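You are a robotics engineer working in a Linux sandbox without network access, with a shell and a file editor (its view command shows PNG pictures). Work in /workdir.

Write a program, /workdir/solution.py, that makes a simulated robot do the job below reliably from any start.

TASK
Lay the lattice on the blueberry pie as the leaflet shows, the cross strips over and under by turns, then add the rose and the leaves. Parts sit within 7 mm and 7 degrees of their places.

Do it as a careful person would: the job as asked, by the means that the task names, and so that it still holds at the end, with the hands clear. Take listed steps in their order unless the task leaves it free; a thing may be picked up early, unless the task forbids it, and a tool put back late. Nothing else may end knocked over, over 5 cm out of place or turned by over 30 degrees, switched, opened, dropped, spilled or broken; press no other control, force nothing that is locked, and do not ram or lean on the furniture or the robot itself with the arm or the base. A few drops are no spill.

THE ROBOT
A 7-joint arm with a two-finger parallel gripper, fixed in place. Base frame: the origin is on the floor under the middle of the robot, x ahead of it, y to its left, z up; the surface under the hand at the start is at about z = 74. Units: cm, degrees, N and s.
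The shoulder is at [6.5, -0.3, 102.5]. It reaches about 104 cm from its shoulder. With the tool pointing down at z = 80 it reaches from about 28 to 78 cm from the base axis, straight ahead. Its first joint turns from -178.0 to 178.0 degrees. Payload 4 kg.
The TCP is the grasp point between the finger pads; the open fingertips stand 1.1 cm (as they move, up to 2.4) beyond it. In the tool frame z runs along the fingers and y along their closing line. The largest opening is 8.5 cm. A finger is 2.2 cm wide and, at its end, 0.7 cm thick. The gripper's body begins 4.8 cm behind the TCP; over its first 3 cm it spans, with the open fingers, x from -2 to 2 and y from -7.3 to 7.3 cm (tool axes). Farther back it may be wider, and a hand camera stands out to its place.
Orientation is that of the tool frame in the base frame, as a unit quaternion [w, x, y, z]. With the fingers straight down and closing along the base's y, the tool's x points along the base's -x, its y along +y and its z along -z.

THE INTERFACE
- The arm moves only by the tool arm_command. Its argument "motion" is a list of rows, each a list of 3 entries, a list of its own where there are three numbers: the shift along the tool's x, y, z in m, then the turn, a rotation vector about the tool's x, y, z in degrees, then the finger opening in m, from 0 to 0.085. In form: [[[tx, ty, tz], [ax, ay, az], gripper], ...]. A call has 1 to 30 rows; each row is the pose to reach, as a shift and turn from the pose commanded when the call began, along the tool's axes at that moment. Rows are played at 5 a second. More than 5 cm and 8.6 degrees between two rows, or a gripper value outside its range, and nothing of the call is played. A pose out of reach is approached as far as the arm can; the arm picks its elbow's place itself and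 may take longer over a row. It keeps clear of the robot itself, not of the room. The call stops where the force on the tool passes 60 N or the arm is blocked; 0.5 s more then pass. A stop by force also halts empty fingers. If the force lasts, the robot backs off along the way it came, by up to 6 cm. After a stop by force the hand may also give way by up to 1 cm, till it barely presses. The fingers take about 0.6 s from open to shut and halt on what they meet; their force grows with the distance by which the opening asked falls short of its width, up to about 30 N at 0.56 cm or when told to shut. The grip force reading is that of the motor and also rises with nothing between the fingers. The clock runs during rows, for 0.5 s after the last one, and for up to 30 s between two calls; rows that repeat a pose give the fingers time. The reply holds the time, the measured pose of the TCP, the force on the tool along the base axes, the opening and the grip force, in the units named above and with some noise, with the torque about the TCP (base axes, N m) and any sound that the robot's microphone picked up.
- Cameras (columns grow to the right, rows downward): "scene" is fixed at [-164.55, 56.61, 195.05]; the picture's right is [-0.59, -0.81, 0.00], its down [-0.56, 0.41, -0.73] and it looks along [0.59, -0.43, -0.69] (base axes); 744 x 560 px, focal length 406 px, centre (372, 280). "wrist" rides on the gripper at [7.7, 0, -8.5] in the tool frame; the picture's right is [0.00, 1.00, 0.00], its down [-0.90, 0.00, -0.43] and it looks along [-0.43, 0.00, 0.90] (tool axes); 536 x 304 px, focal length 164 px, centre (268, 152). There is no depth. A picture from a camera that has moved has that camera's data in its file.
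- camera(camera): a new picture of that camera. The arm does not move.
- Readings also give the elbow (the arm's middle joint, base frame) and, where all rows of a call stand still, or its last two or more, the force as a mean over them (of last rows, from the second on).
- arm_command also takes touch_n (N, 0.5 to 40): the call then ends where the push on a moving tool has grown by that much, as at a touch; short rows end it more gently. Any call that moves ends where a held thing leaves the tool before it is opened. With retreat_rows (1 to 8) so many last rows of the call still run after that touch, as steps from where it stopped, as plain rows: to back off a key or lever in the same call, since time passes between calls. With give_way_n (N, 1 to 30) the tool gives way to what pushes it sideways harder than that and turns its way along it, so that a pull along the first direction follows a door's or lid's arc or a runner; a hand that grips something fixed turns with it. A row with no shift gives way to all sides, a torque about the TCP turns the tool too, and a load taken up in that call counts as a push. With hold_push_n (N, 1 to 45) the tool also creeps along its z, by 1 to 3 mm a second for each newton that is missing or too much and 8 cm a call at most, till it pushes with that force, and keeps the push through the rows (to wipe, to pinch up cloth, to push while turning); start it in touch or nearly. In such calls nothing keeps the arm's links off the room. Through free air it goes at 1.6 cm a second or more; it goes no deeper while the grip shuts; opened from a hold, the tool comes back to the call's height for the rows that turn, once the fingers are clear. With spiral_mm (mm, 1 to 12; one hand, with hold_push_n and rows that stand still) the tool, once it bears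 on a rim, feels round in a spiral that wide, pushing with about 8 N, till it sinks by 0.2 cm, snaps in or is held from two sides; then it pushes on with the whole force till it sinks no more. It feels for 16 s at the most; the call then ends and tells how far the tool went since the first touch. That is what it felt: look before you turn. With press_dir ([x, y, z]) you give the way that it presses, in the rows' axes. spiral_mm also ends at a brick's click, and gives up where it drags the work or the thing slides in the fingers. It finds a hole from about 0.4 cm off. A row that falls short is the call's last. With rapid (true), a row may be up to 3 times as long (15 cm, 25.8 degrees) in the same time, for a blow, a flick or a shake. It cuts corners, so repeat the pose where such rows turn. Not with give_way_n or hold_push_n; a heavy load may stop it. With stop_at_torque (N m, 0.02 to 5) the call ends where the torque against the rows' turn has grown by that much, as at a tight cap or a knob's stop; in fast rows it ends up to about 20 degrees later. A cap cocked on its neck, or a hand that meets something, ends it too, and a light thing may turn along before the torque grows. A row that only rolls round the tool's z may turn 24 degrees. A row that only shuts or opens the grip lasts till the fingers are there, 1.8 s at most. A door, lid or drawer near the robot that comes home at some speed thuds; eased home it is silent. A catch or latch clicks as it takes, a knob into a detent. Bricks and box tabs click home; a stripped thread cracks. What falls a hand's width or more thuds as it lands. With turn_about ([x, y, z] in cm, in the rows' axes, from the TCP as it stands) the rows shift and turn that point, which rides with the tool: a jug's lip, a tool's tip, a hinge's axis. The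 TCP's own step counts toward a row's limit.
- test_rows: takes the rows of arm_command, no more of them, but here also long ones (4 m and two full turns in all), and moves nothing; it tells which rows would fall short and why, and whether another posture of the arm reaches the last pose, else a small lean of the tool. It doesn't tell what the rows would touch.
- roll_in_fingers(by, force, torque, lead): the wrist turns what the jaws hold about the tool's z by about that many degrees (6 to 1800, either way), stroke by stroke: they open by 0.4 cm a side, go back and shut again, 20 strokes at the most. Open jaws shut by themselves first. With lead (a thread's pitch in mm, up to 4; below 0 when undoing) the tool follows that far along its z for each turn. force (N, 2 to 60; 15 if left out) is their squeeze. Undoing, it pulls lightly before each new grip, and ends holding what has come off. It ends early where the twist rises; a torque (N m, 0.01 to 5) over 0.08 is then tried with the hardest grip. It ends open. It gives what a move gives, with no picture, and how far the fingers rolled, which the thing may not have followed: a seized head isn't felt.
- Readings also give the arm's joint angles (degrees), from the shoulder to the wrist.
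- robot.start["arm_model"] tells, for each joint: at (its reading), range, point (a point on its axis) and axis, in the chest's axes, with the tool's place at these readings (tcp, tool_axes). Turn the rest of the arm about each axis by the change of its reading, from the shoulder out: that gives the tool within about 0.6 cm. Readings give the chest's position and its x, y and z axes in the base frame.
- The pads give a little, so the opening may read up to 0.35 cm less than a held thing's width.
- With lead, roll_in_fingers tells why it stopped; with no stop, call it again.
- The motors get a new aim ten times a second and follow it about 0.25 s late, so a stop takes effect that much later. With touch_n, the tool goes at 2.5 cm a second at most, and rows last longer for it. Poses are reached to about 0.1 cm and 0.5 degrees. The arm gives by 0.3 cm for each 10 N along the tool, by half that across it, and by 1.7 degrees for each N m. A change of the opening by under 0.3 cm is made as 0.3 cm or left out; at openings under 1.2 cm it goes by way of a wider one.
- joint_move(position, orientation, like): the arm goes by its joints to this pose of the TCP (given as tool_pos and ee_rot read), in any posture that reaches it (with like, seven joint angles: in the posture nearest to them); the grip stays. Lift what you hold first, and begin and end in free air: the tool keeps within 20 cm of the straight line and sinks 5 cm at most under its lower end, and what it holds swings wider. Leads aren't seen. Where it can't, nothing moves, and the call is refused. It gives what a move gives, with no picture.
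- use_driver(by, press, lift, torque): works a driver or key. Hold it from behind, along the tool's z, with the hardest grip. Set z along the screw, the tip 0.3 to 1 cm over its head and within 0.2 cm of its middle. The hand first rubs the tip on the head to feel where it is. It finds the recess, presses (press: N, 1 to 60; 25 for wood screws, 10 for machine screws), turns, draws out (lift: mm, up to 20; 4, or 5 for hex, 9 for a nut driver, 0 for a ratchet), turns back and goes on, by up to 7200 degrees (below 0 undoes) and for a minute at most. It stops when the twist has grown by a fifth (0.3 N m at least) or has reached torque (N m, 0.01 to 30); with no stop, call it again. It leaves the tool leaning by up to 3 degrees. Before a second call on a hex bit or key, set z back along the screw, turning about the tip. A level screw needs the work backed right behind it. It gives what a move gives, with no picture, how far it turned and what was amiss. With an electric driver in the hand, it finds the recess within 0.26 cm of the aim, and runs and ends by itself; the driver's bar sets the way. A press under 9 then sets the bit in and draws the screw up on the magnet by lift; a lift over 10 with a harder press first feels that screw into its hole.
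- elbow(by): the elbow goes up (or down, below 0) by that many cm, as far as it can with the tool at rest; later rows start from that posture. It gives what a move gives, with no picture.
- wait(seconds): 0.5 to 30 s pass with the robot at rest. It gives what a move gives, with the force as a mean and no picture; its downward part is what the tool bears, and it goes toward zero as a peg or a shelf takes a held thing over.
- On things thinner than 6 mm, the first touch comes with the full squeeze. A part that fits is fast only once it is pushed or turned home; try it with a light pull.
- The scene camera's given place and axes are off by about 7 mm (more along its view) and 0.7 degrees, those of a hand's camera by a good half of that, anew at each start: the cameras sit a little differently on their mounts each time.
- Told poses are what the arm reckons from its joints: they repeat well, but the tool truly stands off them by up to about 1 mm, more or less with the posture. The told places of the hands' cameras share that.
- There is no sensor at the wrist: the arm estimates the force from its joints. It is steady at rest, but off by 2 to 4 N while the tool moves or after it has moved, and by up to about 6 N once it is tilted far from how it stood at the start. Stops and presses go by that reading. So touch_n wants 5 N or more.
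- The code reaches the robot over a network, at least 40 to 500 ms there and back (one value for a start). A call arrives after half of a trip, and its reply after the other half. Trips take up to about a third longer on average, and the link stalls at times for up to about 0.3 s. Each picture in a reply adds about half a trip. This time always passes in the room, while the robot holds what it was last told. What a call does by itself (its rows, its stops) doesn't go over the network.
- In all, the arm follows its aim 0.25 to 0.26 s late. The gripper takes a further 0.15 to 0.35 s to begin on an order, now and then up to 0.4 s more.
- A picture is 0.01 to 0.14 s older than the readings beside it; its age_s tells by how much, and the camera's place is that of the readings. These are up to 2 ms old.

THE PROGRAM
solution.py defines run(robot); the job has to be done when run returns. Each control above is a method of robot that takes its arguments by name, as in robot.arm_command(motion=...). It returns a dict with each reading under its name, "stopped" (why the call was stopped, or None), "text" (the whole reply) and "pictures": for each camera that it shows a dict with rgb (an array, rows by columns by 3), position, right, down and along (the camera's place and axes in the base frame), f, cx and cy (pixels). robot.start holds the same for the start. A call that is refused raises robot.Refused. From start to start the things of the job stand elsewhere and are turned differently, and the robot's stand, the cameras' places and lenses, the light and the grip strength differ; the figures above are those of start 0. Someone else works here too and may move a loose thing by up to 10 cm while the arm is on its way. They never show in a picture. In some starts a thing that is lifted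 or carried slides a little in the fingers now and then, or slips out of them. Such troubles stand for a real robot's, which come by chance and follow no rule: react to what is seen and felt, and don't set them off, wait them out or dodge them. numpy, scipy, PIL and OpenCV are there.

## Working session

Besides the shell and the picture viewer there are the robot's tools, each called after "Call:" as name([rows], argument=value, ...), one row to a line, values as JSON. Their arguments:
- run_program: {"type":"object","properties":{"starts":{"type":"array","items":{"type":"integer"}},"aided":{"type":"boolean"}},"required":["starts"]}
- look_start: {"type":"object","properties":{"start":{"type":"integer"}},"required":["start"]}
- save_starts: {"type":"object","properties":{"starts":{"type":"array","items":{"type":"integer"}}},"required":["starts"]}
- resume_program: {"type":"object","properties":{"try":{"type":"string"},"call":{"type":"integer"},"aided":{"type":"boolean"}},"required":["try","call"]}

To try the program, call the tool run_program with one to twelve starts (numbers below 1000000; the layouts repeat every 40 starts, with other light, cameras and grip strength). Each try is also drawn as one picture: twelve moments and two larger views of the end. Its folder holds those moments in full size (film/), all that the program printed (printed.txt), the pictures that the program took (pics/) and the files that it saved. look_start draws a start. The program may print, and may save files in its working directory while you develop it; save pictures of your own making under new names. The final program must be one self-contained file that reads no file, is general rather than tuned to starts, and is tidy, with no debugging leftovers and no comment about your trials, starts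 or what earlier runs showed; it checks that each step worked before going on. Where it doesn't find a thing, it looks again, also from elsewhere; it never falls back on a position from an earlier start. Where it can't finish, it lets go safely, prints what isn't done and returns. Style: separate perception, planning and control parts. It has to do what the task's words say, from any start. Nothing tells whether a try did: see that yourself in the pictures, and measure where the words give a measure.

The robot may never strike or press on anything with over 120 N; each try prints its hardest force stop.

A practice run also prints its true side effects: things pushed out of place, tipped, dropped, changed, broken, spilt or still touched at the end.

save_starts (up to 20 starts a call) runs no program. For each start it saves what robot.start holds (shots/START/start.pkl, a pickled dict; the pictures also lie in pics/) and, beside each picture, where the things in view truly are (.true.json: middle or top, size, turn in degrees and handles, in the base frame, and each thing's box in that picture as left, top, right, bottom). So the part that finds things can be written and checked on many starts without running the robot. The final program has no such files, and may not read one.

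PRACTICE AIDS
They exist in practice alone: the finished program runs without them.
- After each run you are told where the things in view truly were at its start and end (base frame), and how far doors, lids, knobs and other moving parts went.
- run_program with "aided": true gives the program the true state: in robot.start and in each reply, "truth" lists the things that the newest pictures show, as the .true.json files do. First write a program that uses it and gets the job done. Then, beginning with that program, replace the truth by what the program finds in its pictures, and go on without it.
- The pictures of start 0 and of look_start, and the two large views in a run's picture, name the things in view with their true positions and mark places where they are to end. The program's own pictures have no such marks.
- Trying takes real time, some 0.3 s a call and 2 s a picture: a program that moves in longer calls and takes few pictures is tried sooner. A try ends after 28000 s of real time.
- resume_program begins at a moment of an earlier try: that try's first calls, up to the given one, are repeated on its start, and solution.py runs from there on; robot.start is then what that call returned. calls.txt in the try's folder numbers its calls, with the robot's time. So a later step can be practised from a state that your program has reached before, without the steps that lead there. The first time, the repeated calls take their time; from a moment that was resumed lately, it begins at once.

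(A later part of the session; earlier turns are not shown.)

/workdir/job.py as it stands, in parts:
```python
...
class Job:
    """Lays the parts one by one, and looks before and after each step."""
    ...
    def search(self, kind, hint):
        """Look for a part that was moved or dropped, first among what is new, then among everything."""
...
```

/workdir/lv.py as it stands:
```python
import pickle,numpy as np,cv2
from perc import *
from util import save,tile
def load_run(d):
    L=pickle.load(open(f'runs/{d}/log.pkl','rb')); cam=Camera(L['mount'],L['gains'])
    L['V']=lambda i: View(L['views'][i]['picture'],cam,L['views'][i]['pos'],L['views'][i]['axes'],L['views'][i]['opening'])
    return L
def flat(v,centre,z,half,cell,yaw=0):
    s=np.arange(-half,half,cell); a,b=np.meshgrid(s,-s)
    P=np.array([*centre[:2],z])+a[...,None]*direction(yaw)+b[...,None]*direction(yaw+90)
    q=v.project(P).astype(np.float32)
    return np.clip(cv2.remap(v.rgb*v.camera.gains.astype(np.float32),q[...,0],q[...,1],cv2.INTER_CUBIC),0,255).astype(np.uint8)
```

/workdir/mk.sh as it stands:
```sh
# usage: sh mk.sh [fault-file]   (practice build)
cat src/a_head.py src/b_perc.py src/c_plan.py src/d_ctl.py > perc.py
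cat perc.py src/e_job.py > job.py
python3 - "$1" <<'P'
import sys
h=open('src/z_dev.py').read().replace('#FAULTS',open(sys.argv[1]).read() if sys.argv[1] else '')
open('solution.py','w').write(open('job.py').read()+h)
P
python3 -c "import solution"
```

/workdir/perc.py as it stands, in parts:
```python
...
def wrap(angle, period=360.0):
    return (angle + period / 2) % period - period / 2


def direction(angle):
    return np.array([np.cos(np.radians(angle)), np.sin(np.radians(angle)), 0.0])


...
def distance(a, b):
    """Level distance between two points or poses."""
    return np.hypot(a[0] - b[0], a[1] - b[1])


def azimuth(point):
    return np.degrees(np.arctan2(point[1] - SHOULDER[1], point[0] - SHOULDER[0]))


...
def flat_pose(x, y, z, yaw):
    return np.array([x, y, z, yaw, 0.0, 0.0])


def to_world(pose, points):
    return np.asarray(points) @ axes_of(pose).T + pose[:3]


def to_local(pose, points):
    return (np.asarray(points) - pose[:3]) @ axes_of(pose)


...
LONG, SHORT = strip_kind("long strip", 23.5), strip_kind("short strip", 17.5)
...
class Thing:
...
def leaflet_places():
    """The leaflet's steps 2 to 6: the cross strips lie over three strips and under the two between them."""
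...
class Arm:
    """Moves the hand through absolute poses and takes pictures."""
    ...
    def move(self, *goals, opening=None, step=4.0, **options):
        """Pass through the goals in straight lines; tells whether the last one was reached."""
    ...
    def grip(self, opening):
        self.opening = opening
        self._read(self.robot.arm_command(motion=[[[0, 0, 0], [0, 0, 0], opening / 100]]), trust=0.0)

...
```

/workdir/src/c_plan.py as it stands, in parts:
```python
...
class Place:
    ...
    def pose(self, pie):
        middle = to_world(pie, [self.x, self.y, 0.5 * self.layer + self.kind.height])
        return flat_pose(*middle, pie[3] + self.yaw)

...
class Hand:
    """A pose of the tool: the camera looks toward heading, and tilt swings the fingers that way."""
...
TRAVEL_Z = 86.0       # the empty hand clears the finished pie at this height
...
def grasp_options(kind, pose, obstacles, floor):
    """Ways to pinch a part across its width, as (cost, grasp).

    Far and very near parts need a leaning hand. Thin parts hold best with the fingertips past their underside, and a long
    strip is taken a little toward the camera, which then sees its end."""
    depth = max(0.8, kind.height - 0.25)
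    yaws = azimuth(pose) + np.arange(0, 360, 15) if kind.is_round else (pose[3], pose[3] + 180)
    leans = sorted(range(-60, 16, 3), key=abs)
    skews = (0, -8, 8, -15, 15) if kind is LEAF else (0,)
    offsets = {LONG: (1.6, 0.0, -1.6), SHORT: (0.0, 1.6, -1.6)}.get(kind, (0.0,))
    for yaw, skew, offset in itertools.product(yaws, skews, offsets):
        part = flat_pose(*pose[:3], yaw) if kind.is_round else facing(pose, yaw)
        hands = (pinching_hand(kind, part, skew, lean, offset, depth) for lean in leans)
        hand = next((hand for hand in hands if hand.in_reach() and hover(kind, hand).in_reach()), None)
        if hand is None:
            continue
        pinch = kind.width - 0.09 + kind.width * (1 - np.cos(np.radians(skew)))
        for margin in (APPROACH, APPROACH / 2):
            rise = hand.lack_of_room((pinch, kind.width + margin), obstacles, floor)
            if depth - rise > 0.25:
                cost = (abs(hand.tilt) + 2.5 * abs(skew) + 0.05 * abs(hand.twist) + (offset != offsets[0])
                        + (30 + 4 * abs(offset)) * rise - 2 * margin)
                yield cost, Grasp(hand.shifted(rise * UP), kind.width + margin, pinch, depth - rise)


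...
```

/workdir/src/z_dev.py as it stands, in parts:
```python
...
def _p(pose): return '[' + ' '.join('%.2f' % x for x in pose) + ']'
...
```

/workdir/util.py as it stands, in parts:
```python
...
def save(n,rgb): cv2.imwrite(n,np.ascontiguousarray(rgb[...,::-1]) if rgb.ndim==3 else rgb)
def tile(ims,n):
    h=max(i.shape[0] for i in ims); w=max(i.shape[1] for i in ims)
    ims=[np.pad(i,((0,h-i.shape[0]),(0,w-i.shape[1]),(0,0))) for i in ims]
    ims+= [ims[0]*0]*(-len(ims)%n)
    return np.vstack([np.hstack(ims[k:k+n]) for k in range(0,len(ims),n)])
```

Call:
run_program(starts=[1,6,10,14,16], aided=true)

```text
start 1: the program ran to its end; ended at 390 s after 259 calls; force stops 0; side effects: none; picture: runs/014_start1/film.png
truly, at the start (base frame, cm): short frozen strip middle [55.6, 13.8, 75.2], turned 44.0 degrees; long frozen strip middle [48.7, 21.0, 75.2], turned 44.0 degrees; short frozen strip middle [52.1, 17.4, 75.2], turned 44.0 degrees; short frozen strip middle [-1.1, 72.8, 75.2], turned 47.0 degrees; long frozen strip middle [45.2, 24.6, 75.2], turned 44.0 degrees; long frozen strip middle [41.8, 28.2, 75.2], turned 44.0 degrees; long frozen strip middle [6.2, 65.9, 75.2], turned 47.0 degrees; short frozen strip middle [2.5, 69.4, 75.2], turned 47.0 degrees; long frozen strip middle [9.8, 62.5, 75.2], turned 47.0 degrees; long frozen strip middle [13.5, 59.1, 75.2], turned 47.0 degrees; pastry leaf middle [12.3, 83.2, 75.2], turned -43.0 degrees; pastry leaf middle [17.7, 78.2, 75.2], turned -43.0 degrees; pastry leaf middle [23.1, 73.1, 75.2], turned -43.0 degrees; pastry leaf middle [55.7, 37.9, 75.2], turned -46.0 degrees; pastry leaf middle [60.8, 32.6, 75.2], turned -46.0 degrees; pastry leaf middle [65.9, 27.2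, 75.2], turned -46.0 degrees
truly, at the end (base frame, cm): short frozen strip middle [25.5, 42.0, 79.5], turned 135.0 degrees; long frozen strip middle [35.0, 45.0, 80.0], turned 45.0 degrees; short frozen strip middle [38.0, 41.9, 79.0], turned 45.0 degrees; short frozen strip middle [38.0, 54.3, 79.5], turned 135.0 degrees; long frozen strip middle [28.6, 45.0, 79.5], turned 135.0 degrees; long frozen strip middle [31.9, 48.1, 79.5], turned 135.0 degrees; long frozen strip middle [28.7, 51.2, 80.0], turned 45.0 degrees; short frozen strip middle [25.6, 54.4, 79.0], turned 45.0 degrees; long frozen strip middle [34.9, 51.2, 79.5], turned 135.0 degrees; long frozen strip middle [31.7, 48.1, 79.0], turned 45.0 degrees; pastry leaf middle [34.9, 45.0, 80.5], turned -45.0 degrees; pastry leaf middle [28.7, 51.2, 80.5], turned -46.0 degrees; pastry leaf middle [39.6, 49.6, 80.5], turned -171.0 degrees; pastry leaf middle [24.1, 46.6, 80.5], turned 11.0 degrees; pastry leaf middle [30.1, 40.4, 80.5], turned 78.0 degrees; pastry leaf middle [33.3, 55.9, 80.5], turned 79.0 degrees
The lattice, the rose and the leaves are in place.
 | cpu 16 pics 77

start 6: the program ran to its end; ended at 374 s after 274 calls; force stops 0; side effects: none; picture: runs/014_start6/film.png
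truly, at the start (base frame, cm): short frozen strip middle [39.8, -39.6, 75.2], turned -1.0 degrees; long frozen strip middle [40.0, -29.6, 75.2], turned -1.0 degrees; short frozen strip middle [39.9, -34.6, 75.2], turned -1.0 degrees; short frozen strip middle [44.2, 42.0, 75.2], turned 1.0 degrees; long frozen strip middle [40.1, -24.6, 75.2], turned -1.0 degrees; long frozen strip middle [40.2, -19.6, 75.2], turned -1.0 degrees; long frozen strip middle [44.4, 32.0, 75.2], turned 1.0 degrees; short frozen strip middle [44.3, 37.0, 75.2], turned 1.0 degrees; long frozen strip middle [44.4, 27.0, 75.2], turned 1.0 degrees; long frozen strip middle [44.5, 22.0, 75.2], turned 1.0 degrees; pastry leaf middle [61.0, 39.6, 75.2], turned -89.0 degrees; pastry leaf middle [61.1, 32.2, 75.2], turned -89.0 degrees; pastry leaf middle [61.3, 24.8, 75.2], turned -89.0 degrees; pastry leaf middle [57.0, -22.5, 75.2], turned -91.0 degrees; pastry leaf middle [56.8, -29.9, 75.2], turned -91.0 degrees; pastry leaf middle [56.7, -37.3, 75.2], turned -91.0 degrees
truly, at the end (base frame, cm): short frozen strip middle [37.7, 1.5, 79.5], turned 90.0 degrees; long frozen strip middle [46.5, -2.9, 80.0], turned 0.0 degrees; short frozen strip middle [46.6, -7.3, 79.0], turned 0.0 degrees; short frozen strip middle [55.3, 1.6, 79.5], turned 90.0 degrees; long frozen strip middle [42.1, 1.5, 79.5], turned 90.0 degrees; long frozen strip middle [46.5, 1.4, 79.5], turned 90.0 degrees; long frozen strip middle [46.5, 5.9, 80.0], turned 0.0 degrees; short frozen strip middle [46.6, 10.3, 79.0], turned 0.0 degrees; long frozen strip middle [51.0, 1.5, 79.5], turned 90.0 degrees; long frozen strip middle [46.5, 1.5, 79.0], turned 0.0 degrees; pastry leaf middle [46.6, -2.9, 80.5], turned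 89.0 degrees; pastry leaf middle [46.4, 6.0, 80.5], turned -91.0 degrees; pastry leaf middle [53.1, 6.0, 80.5], turned -147.0 degrees; pastry leaf middle [40.0, 5.9, 80.5], turned -32.0 degrees; pastry leaf middle [40.0, -2.9, 80.5], turned 35.0 degrees; pastry leaf middle [53.1, -2.8, 80.5], turned -34.0 degrees
The lattice, the rose and the leaves are in place.
lost@38 exam@40 | cpu 17 pics 81

start 10: the program ran to its end; ended at 391 s after 260 calls; force stops 0; side effects: none; picture: runs/014_start10/film.png
truly, at the start (base frame, cm): short frozen strip middle [52.2, -34.9, 75.2], turned 4.0 degrees; long frozen strip middle [51.5, -24.9, 75.2], turned 4.0 degrees; short frozen strip middle [51.8, -29.9, 75.2], turned 4.0 degrees; short frozen strip middle [53.1, 46.0, 75.2], turned -2.0 degrees; long frozen strip middle [51.2, -19.9, 75.2], turned 4.0 degrees; long frozen strip middle [50.8, -14.9, 75.2], turned 4.0 degrees; long frozen strip middle [52.8, 36.0, 75.2], turned -2.0 degrees; short frozen strip middle [52.9, 41.0, 75.2], turned -2.0 degrees; long frozen strip middle [52.6, 31.0, 75.2], turned -2.0 degrees; long frozen strip middle [52.5, 26.0, 75.2], turned -2.0 degrees; pastry leaf middle [69.8, 42.9, 75.2], turned -92.0 degrees; pastry leaf middle [69.6, 35.5, 75.2], turned -92.0 degrees; pastry leaf middle [69.3, 28.1, 75.2], turned -92.0 degrees; pastry leaf middle [67.8, -16.4, 75.2], turned -86.0 degrees; pastry leaf middle [68.3, -23.8, 75.2], turned -86.0 degrees; pastry leaf middle [68.8, -31.2, 75.2], turned -86.0 degrees
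truly, at the end (base frame, cm): short frozen strip middle [47.7, 6.5, 79.5], turned 90.0 degrees; long frozen strip middle [56.5, 2.1, 80.0], turned 0.0 degrees; short frozen strip middle [56.5, -2.3, 79.0], turned 0.0 degrees; short frozen strip middle [65.2, 6.7, 79.5], turned 90.0 degrees; long frozen strip middle [52.1, 6.5, 79.5], turned 90.0 degrees; long frozen strip middle [56.5, 6.5, 79.5], turned 90.0 degrees; long frozen strip middle [56.5, 10.9, 80.0], turned 0.0 degrees; short frozen strip middle [56.6, 15.3, 79.0], turned 0.0 degrees; long frozen strip middle [60.9, 6.6, 79.5], turned 90.0 degrees; long frozen strip middle [56.6, 6.5, 79.0], turned 0.0 degrees; pastry leaf middle [56.5, 2.2, 80.5], turned -91.0 degrees; pastry leaf middle [56.5, 11.0, 80.5], turned -92.0 degrees; pastry leaf middle [63.1, 11.0, 80.5], turned -145.0 degrees; pastry leaf middle [49.8, 10.8, 80.5], turned -32.0 degrees; pastry leaf middle [49.9, 2.1, 80.5], turned 34.0 degrees; pastry leaf middle [63.1, 2.1, 80.5], turned -34.0 degrees
The lattice, the rose and the leaves are in place.
 | cpu 16 pics 77

start 14: the program ran to its end; ended at 489 s after 259 calls; force stops 0; side effects: none; picture: runs/014_start14/film.png
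truly, at the start (base frame, cm): short frozen strip middle [62.2, 13.7, 75.2], turned 50.0 degrees; long frozen strip middle [54.6, 20.1, 75.2], turned 50.0 degrees; short frozen strip middle [58.4, 16.9, 75.2], turned 50.0 degrees; short frozen strip middle [3.2, 69.2, 75.2], turned 45.0 degrees; long frozen strip middle [50.8, 23.4, 75.2], turned 50.0 degrees; long frozen strip middle [47.0, 26.6, 75.2], turned 50.0 degrees; long frozen strip middle [10.3, 62.2, 75.2], turned 45.0 degrees; short frozen strip middle [6.7, 65.7, 75.2], turned 45.0 degrees; long frozen strip middle [13.8, 58.6, 75.2], turned 45.0 degrees; long frozen strip middle [17.3, 55.1, 75.2], turned 45.0 degrees; pastry leaf middle [16.9, 79.3, 75.2], turned -45.0 degrees; pastry leaf middle [22.1, 74.0, 75.2], turned -45.0 degrees; pastry leaf middle [27.4, 68.8, 75.2], turned -45.0 degrees; pastry leaf middle [59.8, 37.8, 75.2], turned -40.0 degrees; pastry leaf middle [65.4, 33.0, 75.2], turned -40.0 degrees; pastry leaf middle [71.1, 28.2, 75.2], turned -40.0 degrees
truly, at the end (base frame, cm): short frozen strip middle [41.6, 50.8, 79.5], turned 135.0 degrees; long frozen strip middle [38.6, 41.5, 80.0], turned 45.0 degrees; short frozen strip middle [41.7, 38.3, 79.0], turned 45.0 degrees; short frozen strip middle [29.2, 38.5, 79.5], turned 135.0 degrees; long frozen strip middle [32.3, 41.5, 79.5], turned 135.0 degrees; long frozen strip middle [35.5, 44.6, 79.5], turned 135.0 degrees; long frozen strip middle [32.2, 47.6, 80.0], turned 45.0 degrees; short frozen strip middle [29.2, 50.8, 79.0], turned 45.0 degrees; long frozen strip middle [38.5, 47.7, 79.5], turned 135.0 degrees; long frozen strip middle [35.4, 44.6, 79.0], turned 45.0 degrees; pastry leaf middle [38.5, 41.4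, 80.5], turned -45.0 degrees; pastry leaf middle [32.2, 47.7, 80.5], turned -48.0 degrees; pastry leaf middle [43.1, 46.2, 80.5], turned -169.0 degrees; pastry leaf middle [27.6, 43.0, 80.5], turned 12.0 degrees; pastry leaf middle [33.8, 36.8, 80.5], turned 79.0 degrees; pastry leaf middle [37.0, 52.3, 80.5], turned 79.0 degrees
The lattice, the rose and the leaves are in place.
 | cpu 16 pics 77

start 16: the program ran to its end; ended at 399 s after 272 calls; force stops 0; side effects: none; picture: runs/014_start16/film.png
truly, at the start (base frame, cm): short frozen strip middle [60.8, 4.1, 75.2], turned 50.0 degrees; long frozen strip middle [53.2, 10.6, 75.2], turned 50.0 degrees; short frozen strip middle [57.0, 7.3, 75.2], turned 50.0 degrees; short frozen strip middle [2.1, 62.6, 75.2], turned 44.0 degrees; long frozen strip middle [49.4, 13.8, 75.2], turned 50.0 degrees; long frozen strip middle [45.6, 17.1, 75.2], turned 50.0 degrees; long frozen strip middle [9.0, 55.4, 75.2], turned 44.0 degrees; short frozen strip middle [5.6, 59.0, 75.2], turned 44.0 degrees; long frozen strip middle [12.5, 51.8, 75.2], turned 44.0 degrees; long frozen strip middle [16.0, 48.2, 75.2], turned 44.0 degrees; pastry leaf middle [21.1, 67.1, 75.2], turned -46.0 degrees; pastry leaf middle [26.3, 61.8, 75.2], turned -46.0 degrees; pastry leaf middle [58.5, 28.2, 75.2], turned -40.0 degrees; pastry leaf middle [64.1, 23.4, 75.2], turned -40.0 degrees; pastry leaf middle [69.7, 18.6, 75.2], turned -40.0 degrees; pastry rose middle [24.6, 23.8, 74.7], turned 68.0 degrees
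truly, at the end (base frame, cm): short frozen strip middle [29.1, 31.3, 79.5], turned 135.0 degrees; long frozen strip middle [38.5, 34.4, 80.0], turned 46.0 degrees; short frozen strip middle [41.6, 31.3, 79.0], turned 45.0 degrees; short frozen strip middle [41.6, 43.9, 79.5], turned 135.0 degrees; long frozen strip middle [32.4, 34.4, 79.5], turned 135.0 degrees; long frozen strip middle [35.4, 37.6, 79.5], turned 135.0 degrees; long frozen strip middle [32.3, 40.6, 80.0], turned 45.0 degrees; short frozen strip middle [29.2, 43.6, 79.0], turned 45.0 degrees; long frozen strip middle [38.5, 40.6, 79.5], turned 136.0 degrees; long frozen strip middle [35.3, 37.5, 79.0], turned 45.0 degrees; pastry leaf middle [38.5, 34.5, 80.5], turned -45.0 degrees; pastry leaf middle [32.2, 40.6, 80.5], turned -45.0 degrees; pastry leaf middle [36.9, 45.3, 80.5], turned -102.0 degrees; pastry leaf middle [27.6, 36.1, 80.5], turned 13.0 degrees; pastry leaf middle [33.8, 29.8, 80.5], turned 79.0 degrees; pastry leaf middle [43.2, 39.0, 80.5], turned 13.0 degrees
The lattice, the rose and the leaves are in place.
lost@22 exam@24 | cpu 17 pics 81
```

```bash
cd /workdir; for s in 6 16; do echo "### $s"; grep -n -B5 -A12 "LOST" runs/014_start$s/log.txt | cut -c1-170; done; cat > ana.py <<'E'
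import sys,re
import numpy as np
for d in sys.argv[1:]:
    L=open(d+'/log.txt').read().split('\n')
    D=[[float(x) for x in l.split()[2:6]] for l in L if l.startswith('   DONE true') and '?' not in l]
    D=np.array(D).reshape(-1,4)
    S=[(float(m.group(1)),int(m.group(2))) for l in L for m in [re.search(r'locate.*sup (\S+)/(\d+)',l)] if m]
    print(d[5:],'n',len(D),'max pos %.2f z %.2f yaw %.1f'%(np.hypot(D[:,0],D[:,1]).max(),abs(D[:,2]).max(),abs(D[:,3]).max()),'min sup',min(S),'min sight',min(s[1] for s in S),[l for l in L if l.startswith('review')])
E
python3 ana.py runs/014*; cat > t18.py <<'E'
from lv import *
import glob,re
T=[]
for d in sorted(glob.glob('runs/014*')):
    L=load_run(d[5:]); i=int(re.search(r'leaflet view (\d+)',open(d+'/log.txt').read()).group(1)); v=L['V'](i)
    T.append(cv2.resize(np.clip(v.rgb*v.camera.gains,0,255).astype(np.uint8)[:230,120:420],None,fx=1.7,fy=1.7,interpolation=cv2.INTER_CUBIC))
save('v/a.png',tile(T,3))
E
python3 t18.py
```

```text
### 6
58-   locate #36 [37.77 1.52 79.80 90.77 0.00 0.00] sup 0.98/57 true -0.02 0.07 0.00 -0.8 t0
59-   DONE true 0.04 0.02 0.00 -0.3 t0
60-== top strip long strip -4.4 0 call 120 t 168.1
61-   locate #37 [40.00 -29.63 75.50 -0.86 0.00 0.00] sup 1.00/190 true 0.00 0.03 0.00 -0.1 t0
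62-   grasp tilt 0 twist 39 stretch 46.7 depth 0.80 open 3.8 pinch 2.11
63:   hand #38 LOST | exp true -0.76 0.01 -7.68 -0.1 t0 f0.0
64-   locate #39 [40.77 -29.72 75.50 -0.50 0.00 0.00] sup 1.00/190 true 0.03 0.02 0.00 -0.5 t0
65-   EXAMINE [40.77 -29.72 75.50 -0.50 0.00 0.00]
66-   examine #40,41 [40.77 -29.73 75.55 -0.51 -0.23 0.00] sup 1.00/255 true 0.03 0.03 -0.05 -0.5 t0
67-   grasp tilt -0 twist 39 stretch 47.2 depth 0.80 open 3.8 pinch 2.11
68-   hand #42 same | exp true 0.04 -0.00 -0.06 -0.5 t0 f0.9
69-   hand #43 same | exp true 0.01 0.07 -0.04 -0.4 t0 f0.6
70-   locate #44 [46.59 -2.96 80.30 180.62 0.00 0.00] sup 1.00/53 true 0.09 -0.06 0.00 -0.6 t0
71-   DONE true 0.05 0.00 0.00 -0.3 t0
72-== top strip long strip 4.4 0 call 146 t 196.7
73-   locate #45 [44.34 31.97 75.50 1.21 0.00 0.00] sup 1.00/190 true 0.06 0.02 0.00 -0.2 t0
74-   grasp tilt 0 twist -38 stretch 51.5 depth 0.80 open 3.8 pinch 2.11
75-   hand #46 same | exp true -0.08 0.02 -0.06 -0.2 t0 f0.4
### 16
30-   locate #20 [35.44 37.66 79.80 135.02 0.00 0.00] sup 1.00/83 true -0.01 0.07 0.00 -0.0 t0
31-   DONE true 0.01 -0.02 0.00 -0.1 t0
32-== cross strip long strip 0 -4.4 call 64 t 104.7
33-   locate #21 [12.51 51.89 75.50 44.14 0.00 0.00] sup 1.00/190 true -0.07 -0.06 0.00 -0.1 t0
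34-   grasp tilt 0 twist -38 stretch 53.9 depth 0.80 open 3.8 pinch 2.11
35:   hand #22 LOST | exp true -1.13 -0.06 -7.17 -0.1 t0 f0.0
36-   locate #23 [13.35 52.78 75.50 44.43 0.00 0.00] sup 1.00/190 true -0.09 -0.02 0.00 -0.4 t0
37-   EXAMINE [13.35 52.78 75.50 44.43 0.00 0.00]
38-   examine #24,25 [13.34 52.74 75.59 44.40 -0.32 0.00] sup 1.00/254 true -0.06 -0.00 -0.09 -0.4 t0
39-   grasp tilt -0 twist -37 stretch 54.7 depth 0.80 open 3.8 pinch 2.11
40-   hand #26 same | exp true 0.08 0.03 -0.08 0.6 t0 f0.7
41-   hand #27 same | exp true -0.03 -0.07 -0.10 0.1 t0 f0.7
42-   locate #28 [38.49 40.65 79.80 135.62 0.00 0.00] sup 1.00/93 true -0.04 0.03 0.00 0.4 t0
43-   DONE true -0.07 0.06 0.00 0.9 t0
44-== cross strip long strip 0 4.4 call 90 t 136.6
45-   locate #29 [49.51 13.90 75.50 49.73 0.00 0.00] sup 1.00/190 true -0.15 0.02 0.00 0.3 t0
46-   grasp tilt 0 twist 31 stretch 47.4 depth 0.80 open 3.8 pinch 2.11
47-   hand #30 same | exp true 0.07 0.06 0.00 0.3 t0 f0.7
014_start1 n 17 max pos 0.19 z 0.00 yaw 2.1 min sup (0.98, 54) min sight 45 ['review []']
014_start10 n 17 max pos 0.26 z 0.00 yaw 2.1 min sup (0.96, 77) min sight 45 ['review []']
014_start14 n 17 max pos 0.17 z 0.00 yaw 3.1 min sup (0.98, 57) min sight 45 ['review []']
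014_start16 n 17 max pos 0.19 z 0.00 yaw 1.6 min sup (0.91, 45) min sight 45 ['review []']
014_start6 n 17 max pos 0.14 z 0.00 yaw 1.4 min sup (0.96, 45) min sight 45 ['review []']
```

View /workdir/v/a.png

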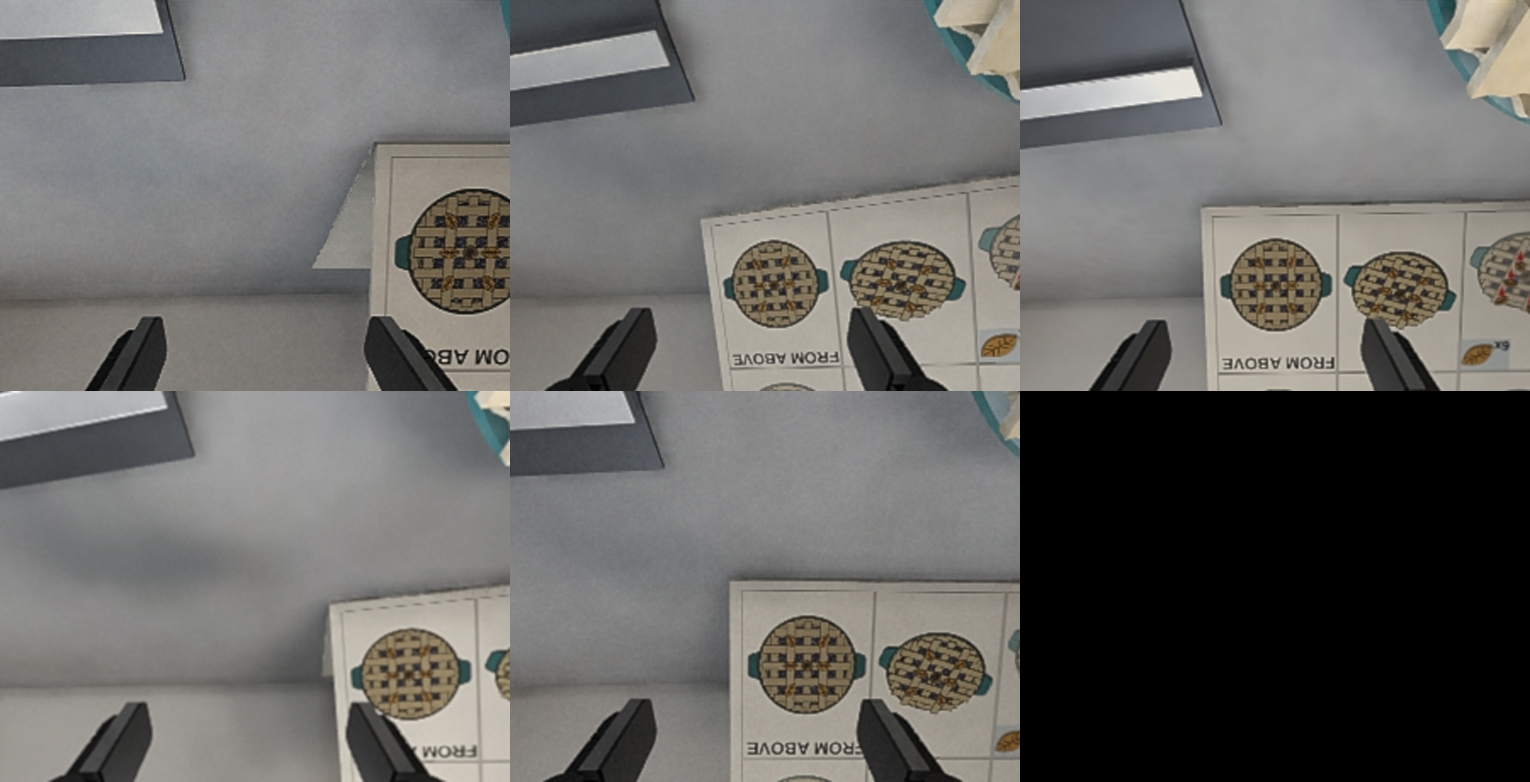

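```bash
cd /workdir && cat > t19.py <<'E'
from lv import *
import glob,re
from scipy.optimize import minimize
def render(cell=.1):
    s=np.arange(-17,17,cell); x,y=np.meshgrid(s,s); P=np.c_[x.ravel(),y.ravel(),0*x.ravel()]; im=np.zeros((len(P),3),np.float32)+[175,170,160]
    r=np.hypot(P[:,0],P[:,1]); im[(abs(P[:,0])<15.7)&(abs(P[:,1])<3.3)]=[40,85,85]; im[r<13.2]=[40,50,45]; im[r<12.7]=[135,115,85]; im[r<10.9]=[35,35,45]
    for p in leaflet_places():
        l=to_local(flat_pose(p.x,p.y,0,p.yaw),P); k=p.kind
        m=(abs(l[:,0])<k.length/2)&(abs(l[:,1])<1.1) if k.is_strip else np.hypot(l[:,0]/k.length,l[:,1]/k.width)<.5
        im[m]=[135,115,85] if k.is_strip else [115,80,35]
    return im.reshape(len(s),len(s),3).astype(np.float32)
M=render(); T=[]
for d,(cx,cy,r) in zip(sorted(glob.glob('runs/014*')),((473,252,63),(267,284,45),(257,285,46),(408,283,48),(296,273,48))):
    L=load_run(d[5:]); i=int(re.search(r'leaflet view (\d+)',open(d+'/log.txt').read()).group(1)); v=L['V'](i)
    im=(v.rgb*v.camera.gains).astype(np.float32); s=r/1.7/132
    H=np.array([[s,0,120+cx/1.7-170*s],[0,s,cy/1.7-170*s],[0,0,1]],np.float32)
    W=cv2.warpPerspective(im,H,(340,340),flags=cv2.INTER_CUBIC|cv2.WARP_INVERSE_MAP); G=np.eye(3,dtype=np.float32)
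    for sg in (9,4):
        cc,G=cv2.findTransformECC(cv2.GaussianBlur(M[...,0],(0,0),sg),cv2.GaussianBlur(W[...,0],(0,0),sg),G,cv2.MOTION_HOMOGRAPHY,(3,200,1e-6))
    W=np.clip(cv2.warpPerspective(im,H@G,(340,340),flags=cv2.INTER_CUBIC|cv2.WARP_INVERSE_MAP)*1.35,0,255).astype(np.uint8); W=cv2.resize(W,None,fx=1.4,fy=1.4)
    for p in leaflet_places()[10:]:
        q=to_world(flat_pose(p.x,p.y,0,p.yaw),p.kind.contour)[:,:2]
        for u in q[::3]: cv2.circle(W,tuple(np.int32((u+17)*14)),1,(0,255,255),-1)
    T.append(W); print(d,round(cc,3))
save('v/a.png',tile(T,3))
E
python3 t19.py
```

```text
runs/014_start1 0.958
runs/014_start10 0.972
runs/014_start14 0.97
runs/014_start16 0.626
runs/014_start6 0.936
```

View /workdir/v/a.png

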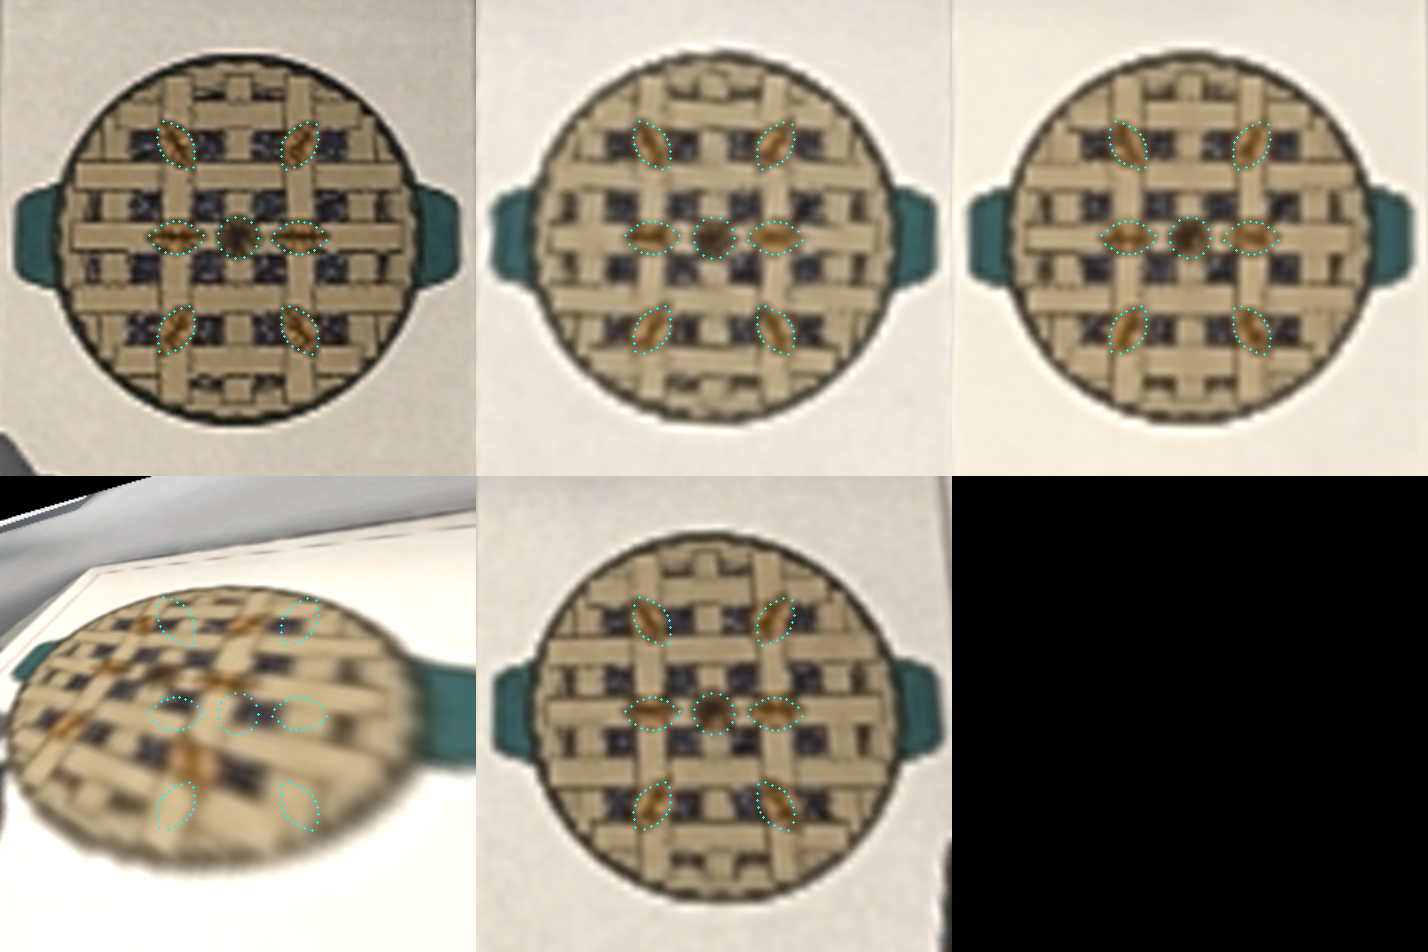

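```bash
cd /workdir && python3 - <<'E'
c=open('src/c_plan.py').read()
c=c.replace('''    offsets = {LONG: (1.6, 0.0, -1.6), SHORT: (0.0, 1.6, -1.6)}.get(kind, (0.0,))
''','''    offsets = (0.0, 1.3, -1.3) if kind.is_strip else (0.0,)
''')
c=c.replace('''0.05 * abs(hand.twist) + (offset != offsets[0])
                        + (30 + 4 * abs(offset)) * rise - 2 * margin)''','''0.05 * abs(hand.twist) + 4 * abs(offset)
                        + 30 * rise - 2 * margin)''')
c=c.replace('''    Far and very near parts need a leaning hand. Thin parts hold best with the fingertips past their underside, and a long
    strip is taken a little toward the camera, which then sees its end."""''','''    Parts hold best at their middle and with the fingertips past their underside. Far and very near ones
    need a leaning hand."""''')
open('src/c_plan.py','w').write(c)
E
grep -n "Parts hold best" src/c_plan.py
cat > src/f_base.py <<'E'
_RNG = None
def _rng(j):
    global _RNG
    if _RNG is None: _RNG = np.random.default_rng(SEED + int(abs(j.pie.pose[0]) * 1000))
    return _RNG
_F = dict(fault=None)
_put = Job.put_in_place
def _faulty_put(j, place, part):
    rng = _rng(j); _F.update(fault=None, job=j)
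    rates = RATES['strip' if place.kind.is_strip else 'deco']
    u = rng.random()
    for name, p in rates.items():
        if u < p: _F['fault'] = name; break
        u -= p
    if _F['fault'] == 'moved' and part is not None:
        d = direction(rng.uniform(0, 360)) * rng.uniform(2, 10); part = Thing(part.kind, part.pose + np.r_[d, rng.uniform(-20, 20), 0, 0])
        print('FAULT moved', _p(d)); _F['fault'] = None
    if _F['fault'] == 'pie':
        d = direction(rng.uniform(0, 360)) * rng.uniform(.6, 8); j.pie.pose = j.pie.pose + np.r_[d, rng.uniform(-15, 15), 0, 0]
        print('FAULT pie', _p(d)); _F['fault'] = None
    return _put(j, place, part)
Job.put_in_place = _faulty_put
_transfer = Job.transfer
def _faulty_transfer(j, place, part, *a, **k):
    if _F['fault'] == 'slide':
        by = _RNG.choice([-1, 1]) * _RNG.uniform(.5, 1.4 if part.kind.is_strip else .8); print('FAULT slide %.2f' % by); _F['fault'] = None
        part = Thing(part.kind, np.r_[to_world(part.pose, [by, 0, 0]), part.pose[3:]])
    _F['kind'] = part.kind; _F['part'] = part
    return _transfer(j, place, part, *a, **k)
Job.transfer = _faulty_transfer
_travel = Arm.travel
def _faulty_travel(arm, goal, height=TRAVEL_Z, opening=None):
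    if _F['fault'] == 'drop' and sys._getframe(2).f_code.co_name == 'carry' and distance(goal.position, arm.hand.position) > 3:
        f = _RNG.uniform(*DROP_AT); h = arm.hand; _F['fault'] = None; pinch = arm.opening
        turn = goal.twist - h.twist + wrap(azimuth(goal.position) - azimuth(h.position))
        arm.move(Hand(h.position + f * (goal.position - h.position), h.heading + f * turn, h.tilt)); arm.grip(pinch + 1); arm.grip(pinch)
        print('FAULT drop %.2f at' % f, _p(to_local(_F['job'].pie.pose, arm.hand.position)))
    return _travel(arm, goal, height, opening)
Arm.travel = _faulty_travel
_lower = Arm.lower
def _faulty_lower(arm, goal):
    if _F['fault'] == 'miss' and sys._getframe(1).f_code.co_name == 'carry':
        d = direction(_RNG.uniform(0, 360)) * _RNG.uniform(.3, .9); t = _RNG.uniform(-1, 1) * (4 if _F['kind'].is_strip else 12); _F['fault'] = None
        print('FAULT miss', _p(d), round(t, 1)); goal = Hand(goal.position + d, goal.heading + t, goal.tilt)
    return _lower(arm, goal)
Arm.lower = _faulty_lower
E
(echo "SEED=1; DROP_AT=(0.05,1.0); RATES=dict(strip=dict(drop=.2,slide=.12,miss=.12,moved=.08,pie=.04),deco=dict(drop=.35,slide=.12,miss=.15,moved=.12,pie=.04))"; cat src/f_base.py) > src/f_now.py; sh mk.sh src/f_now.py
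```

```text
123:    Parts hold best at their middle and with the fingertips past their underside. Far and very near ones
```

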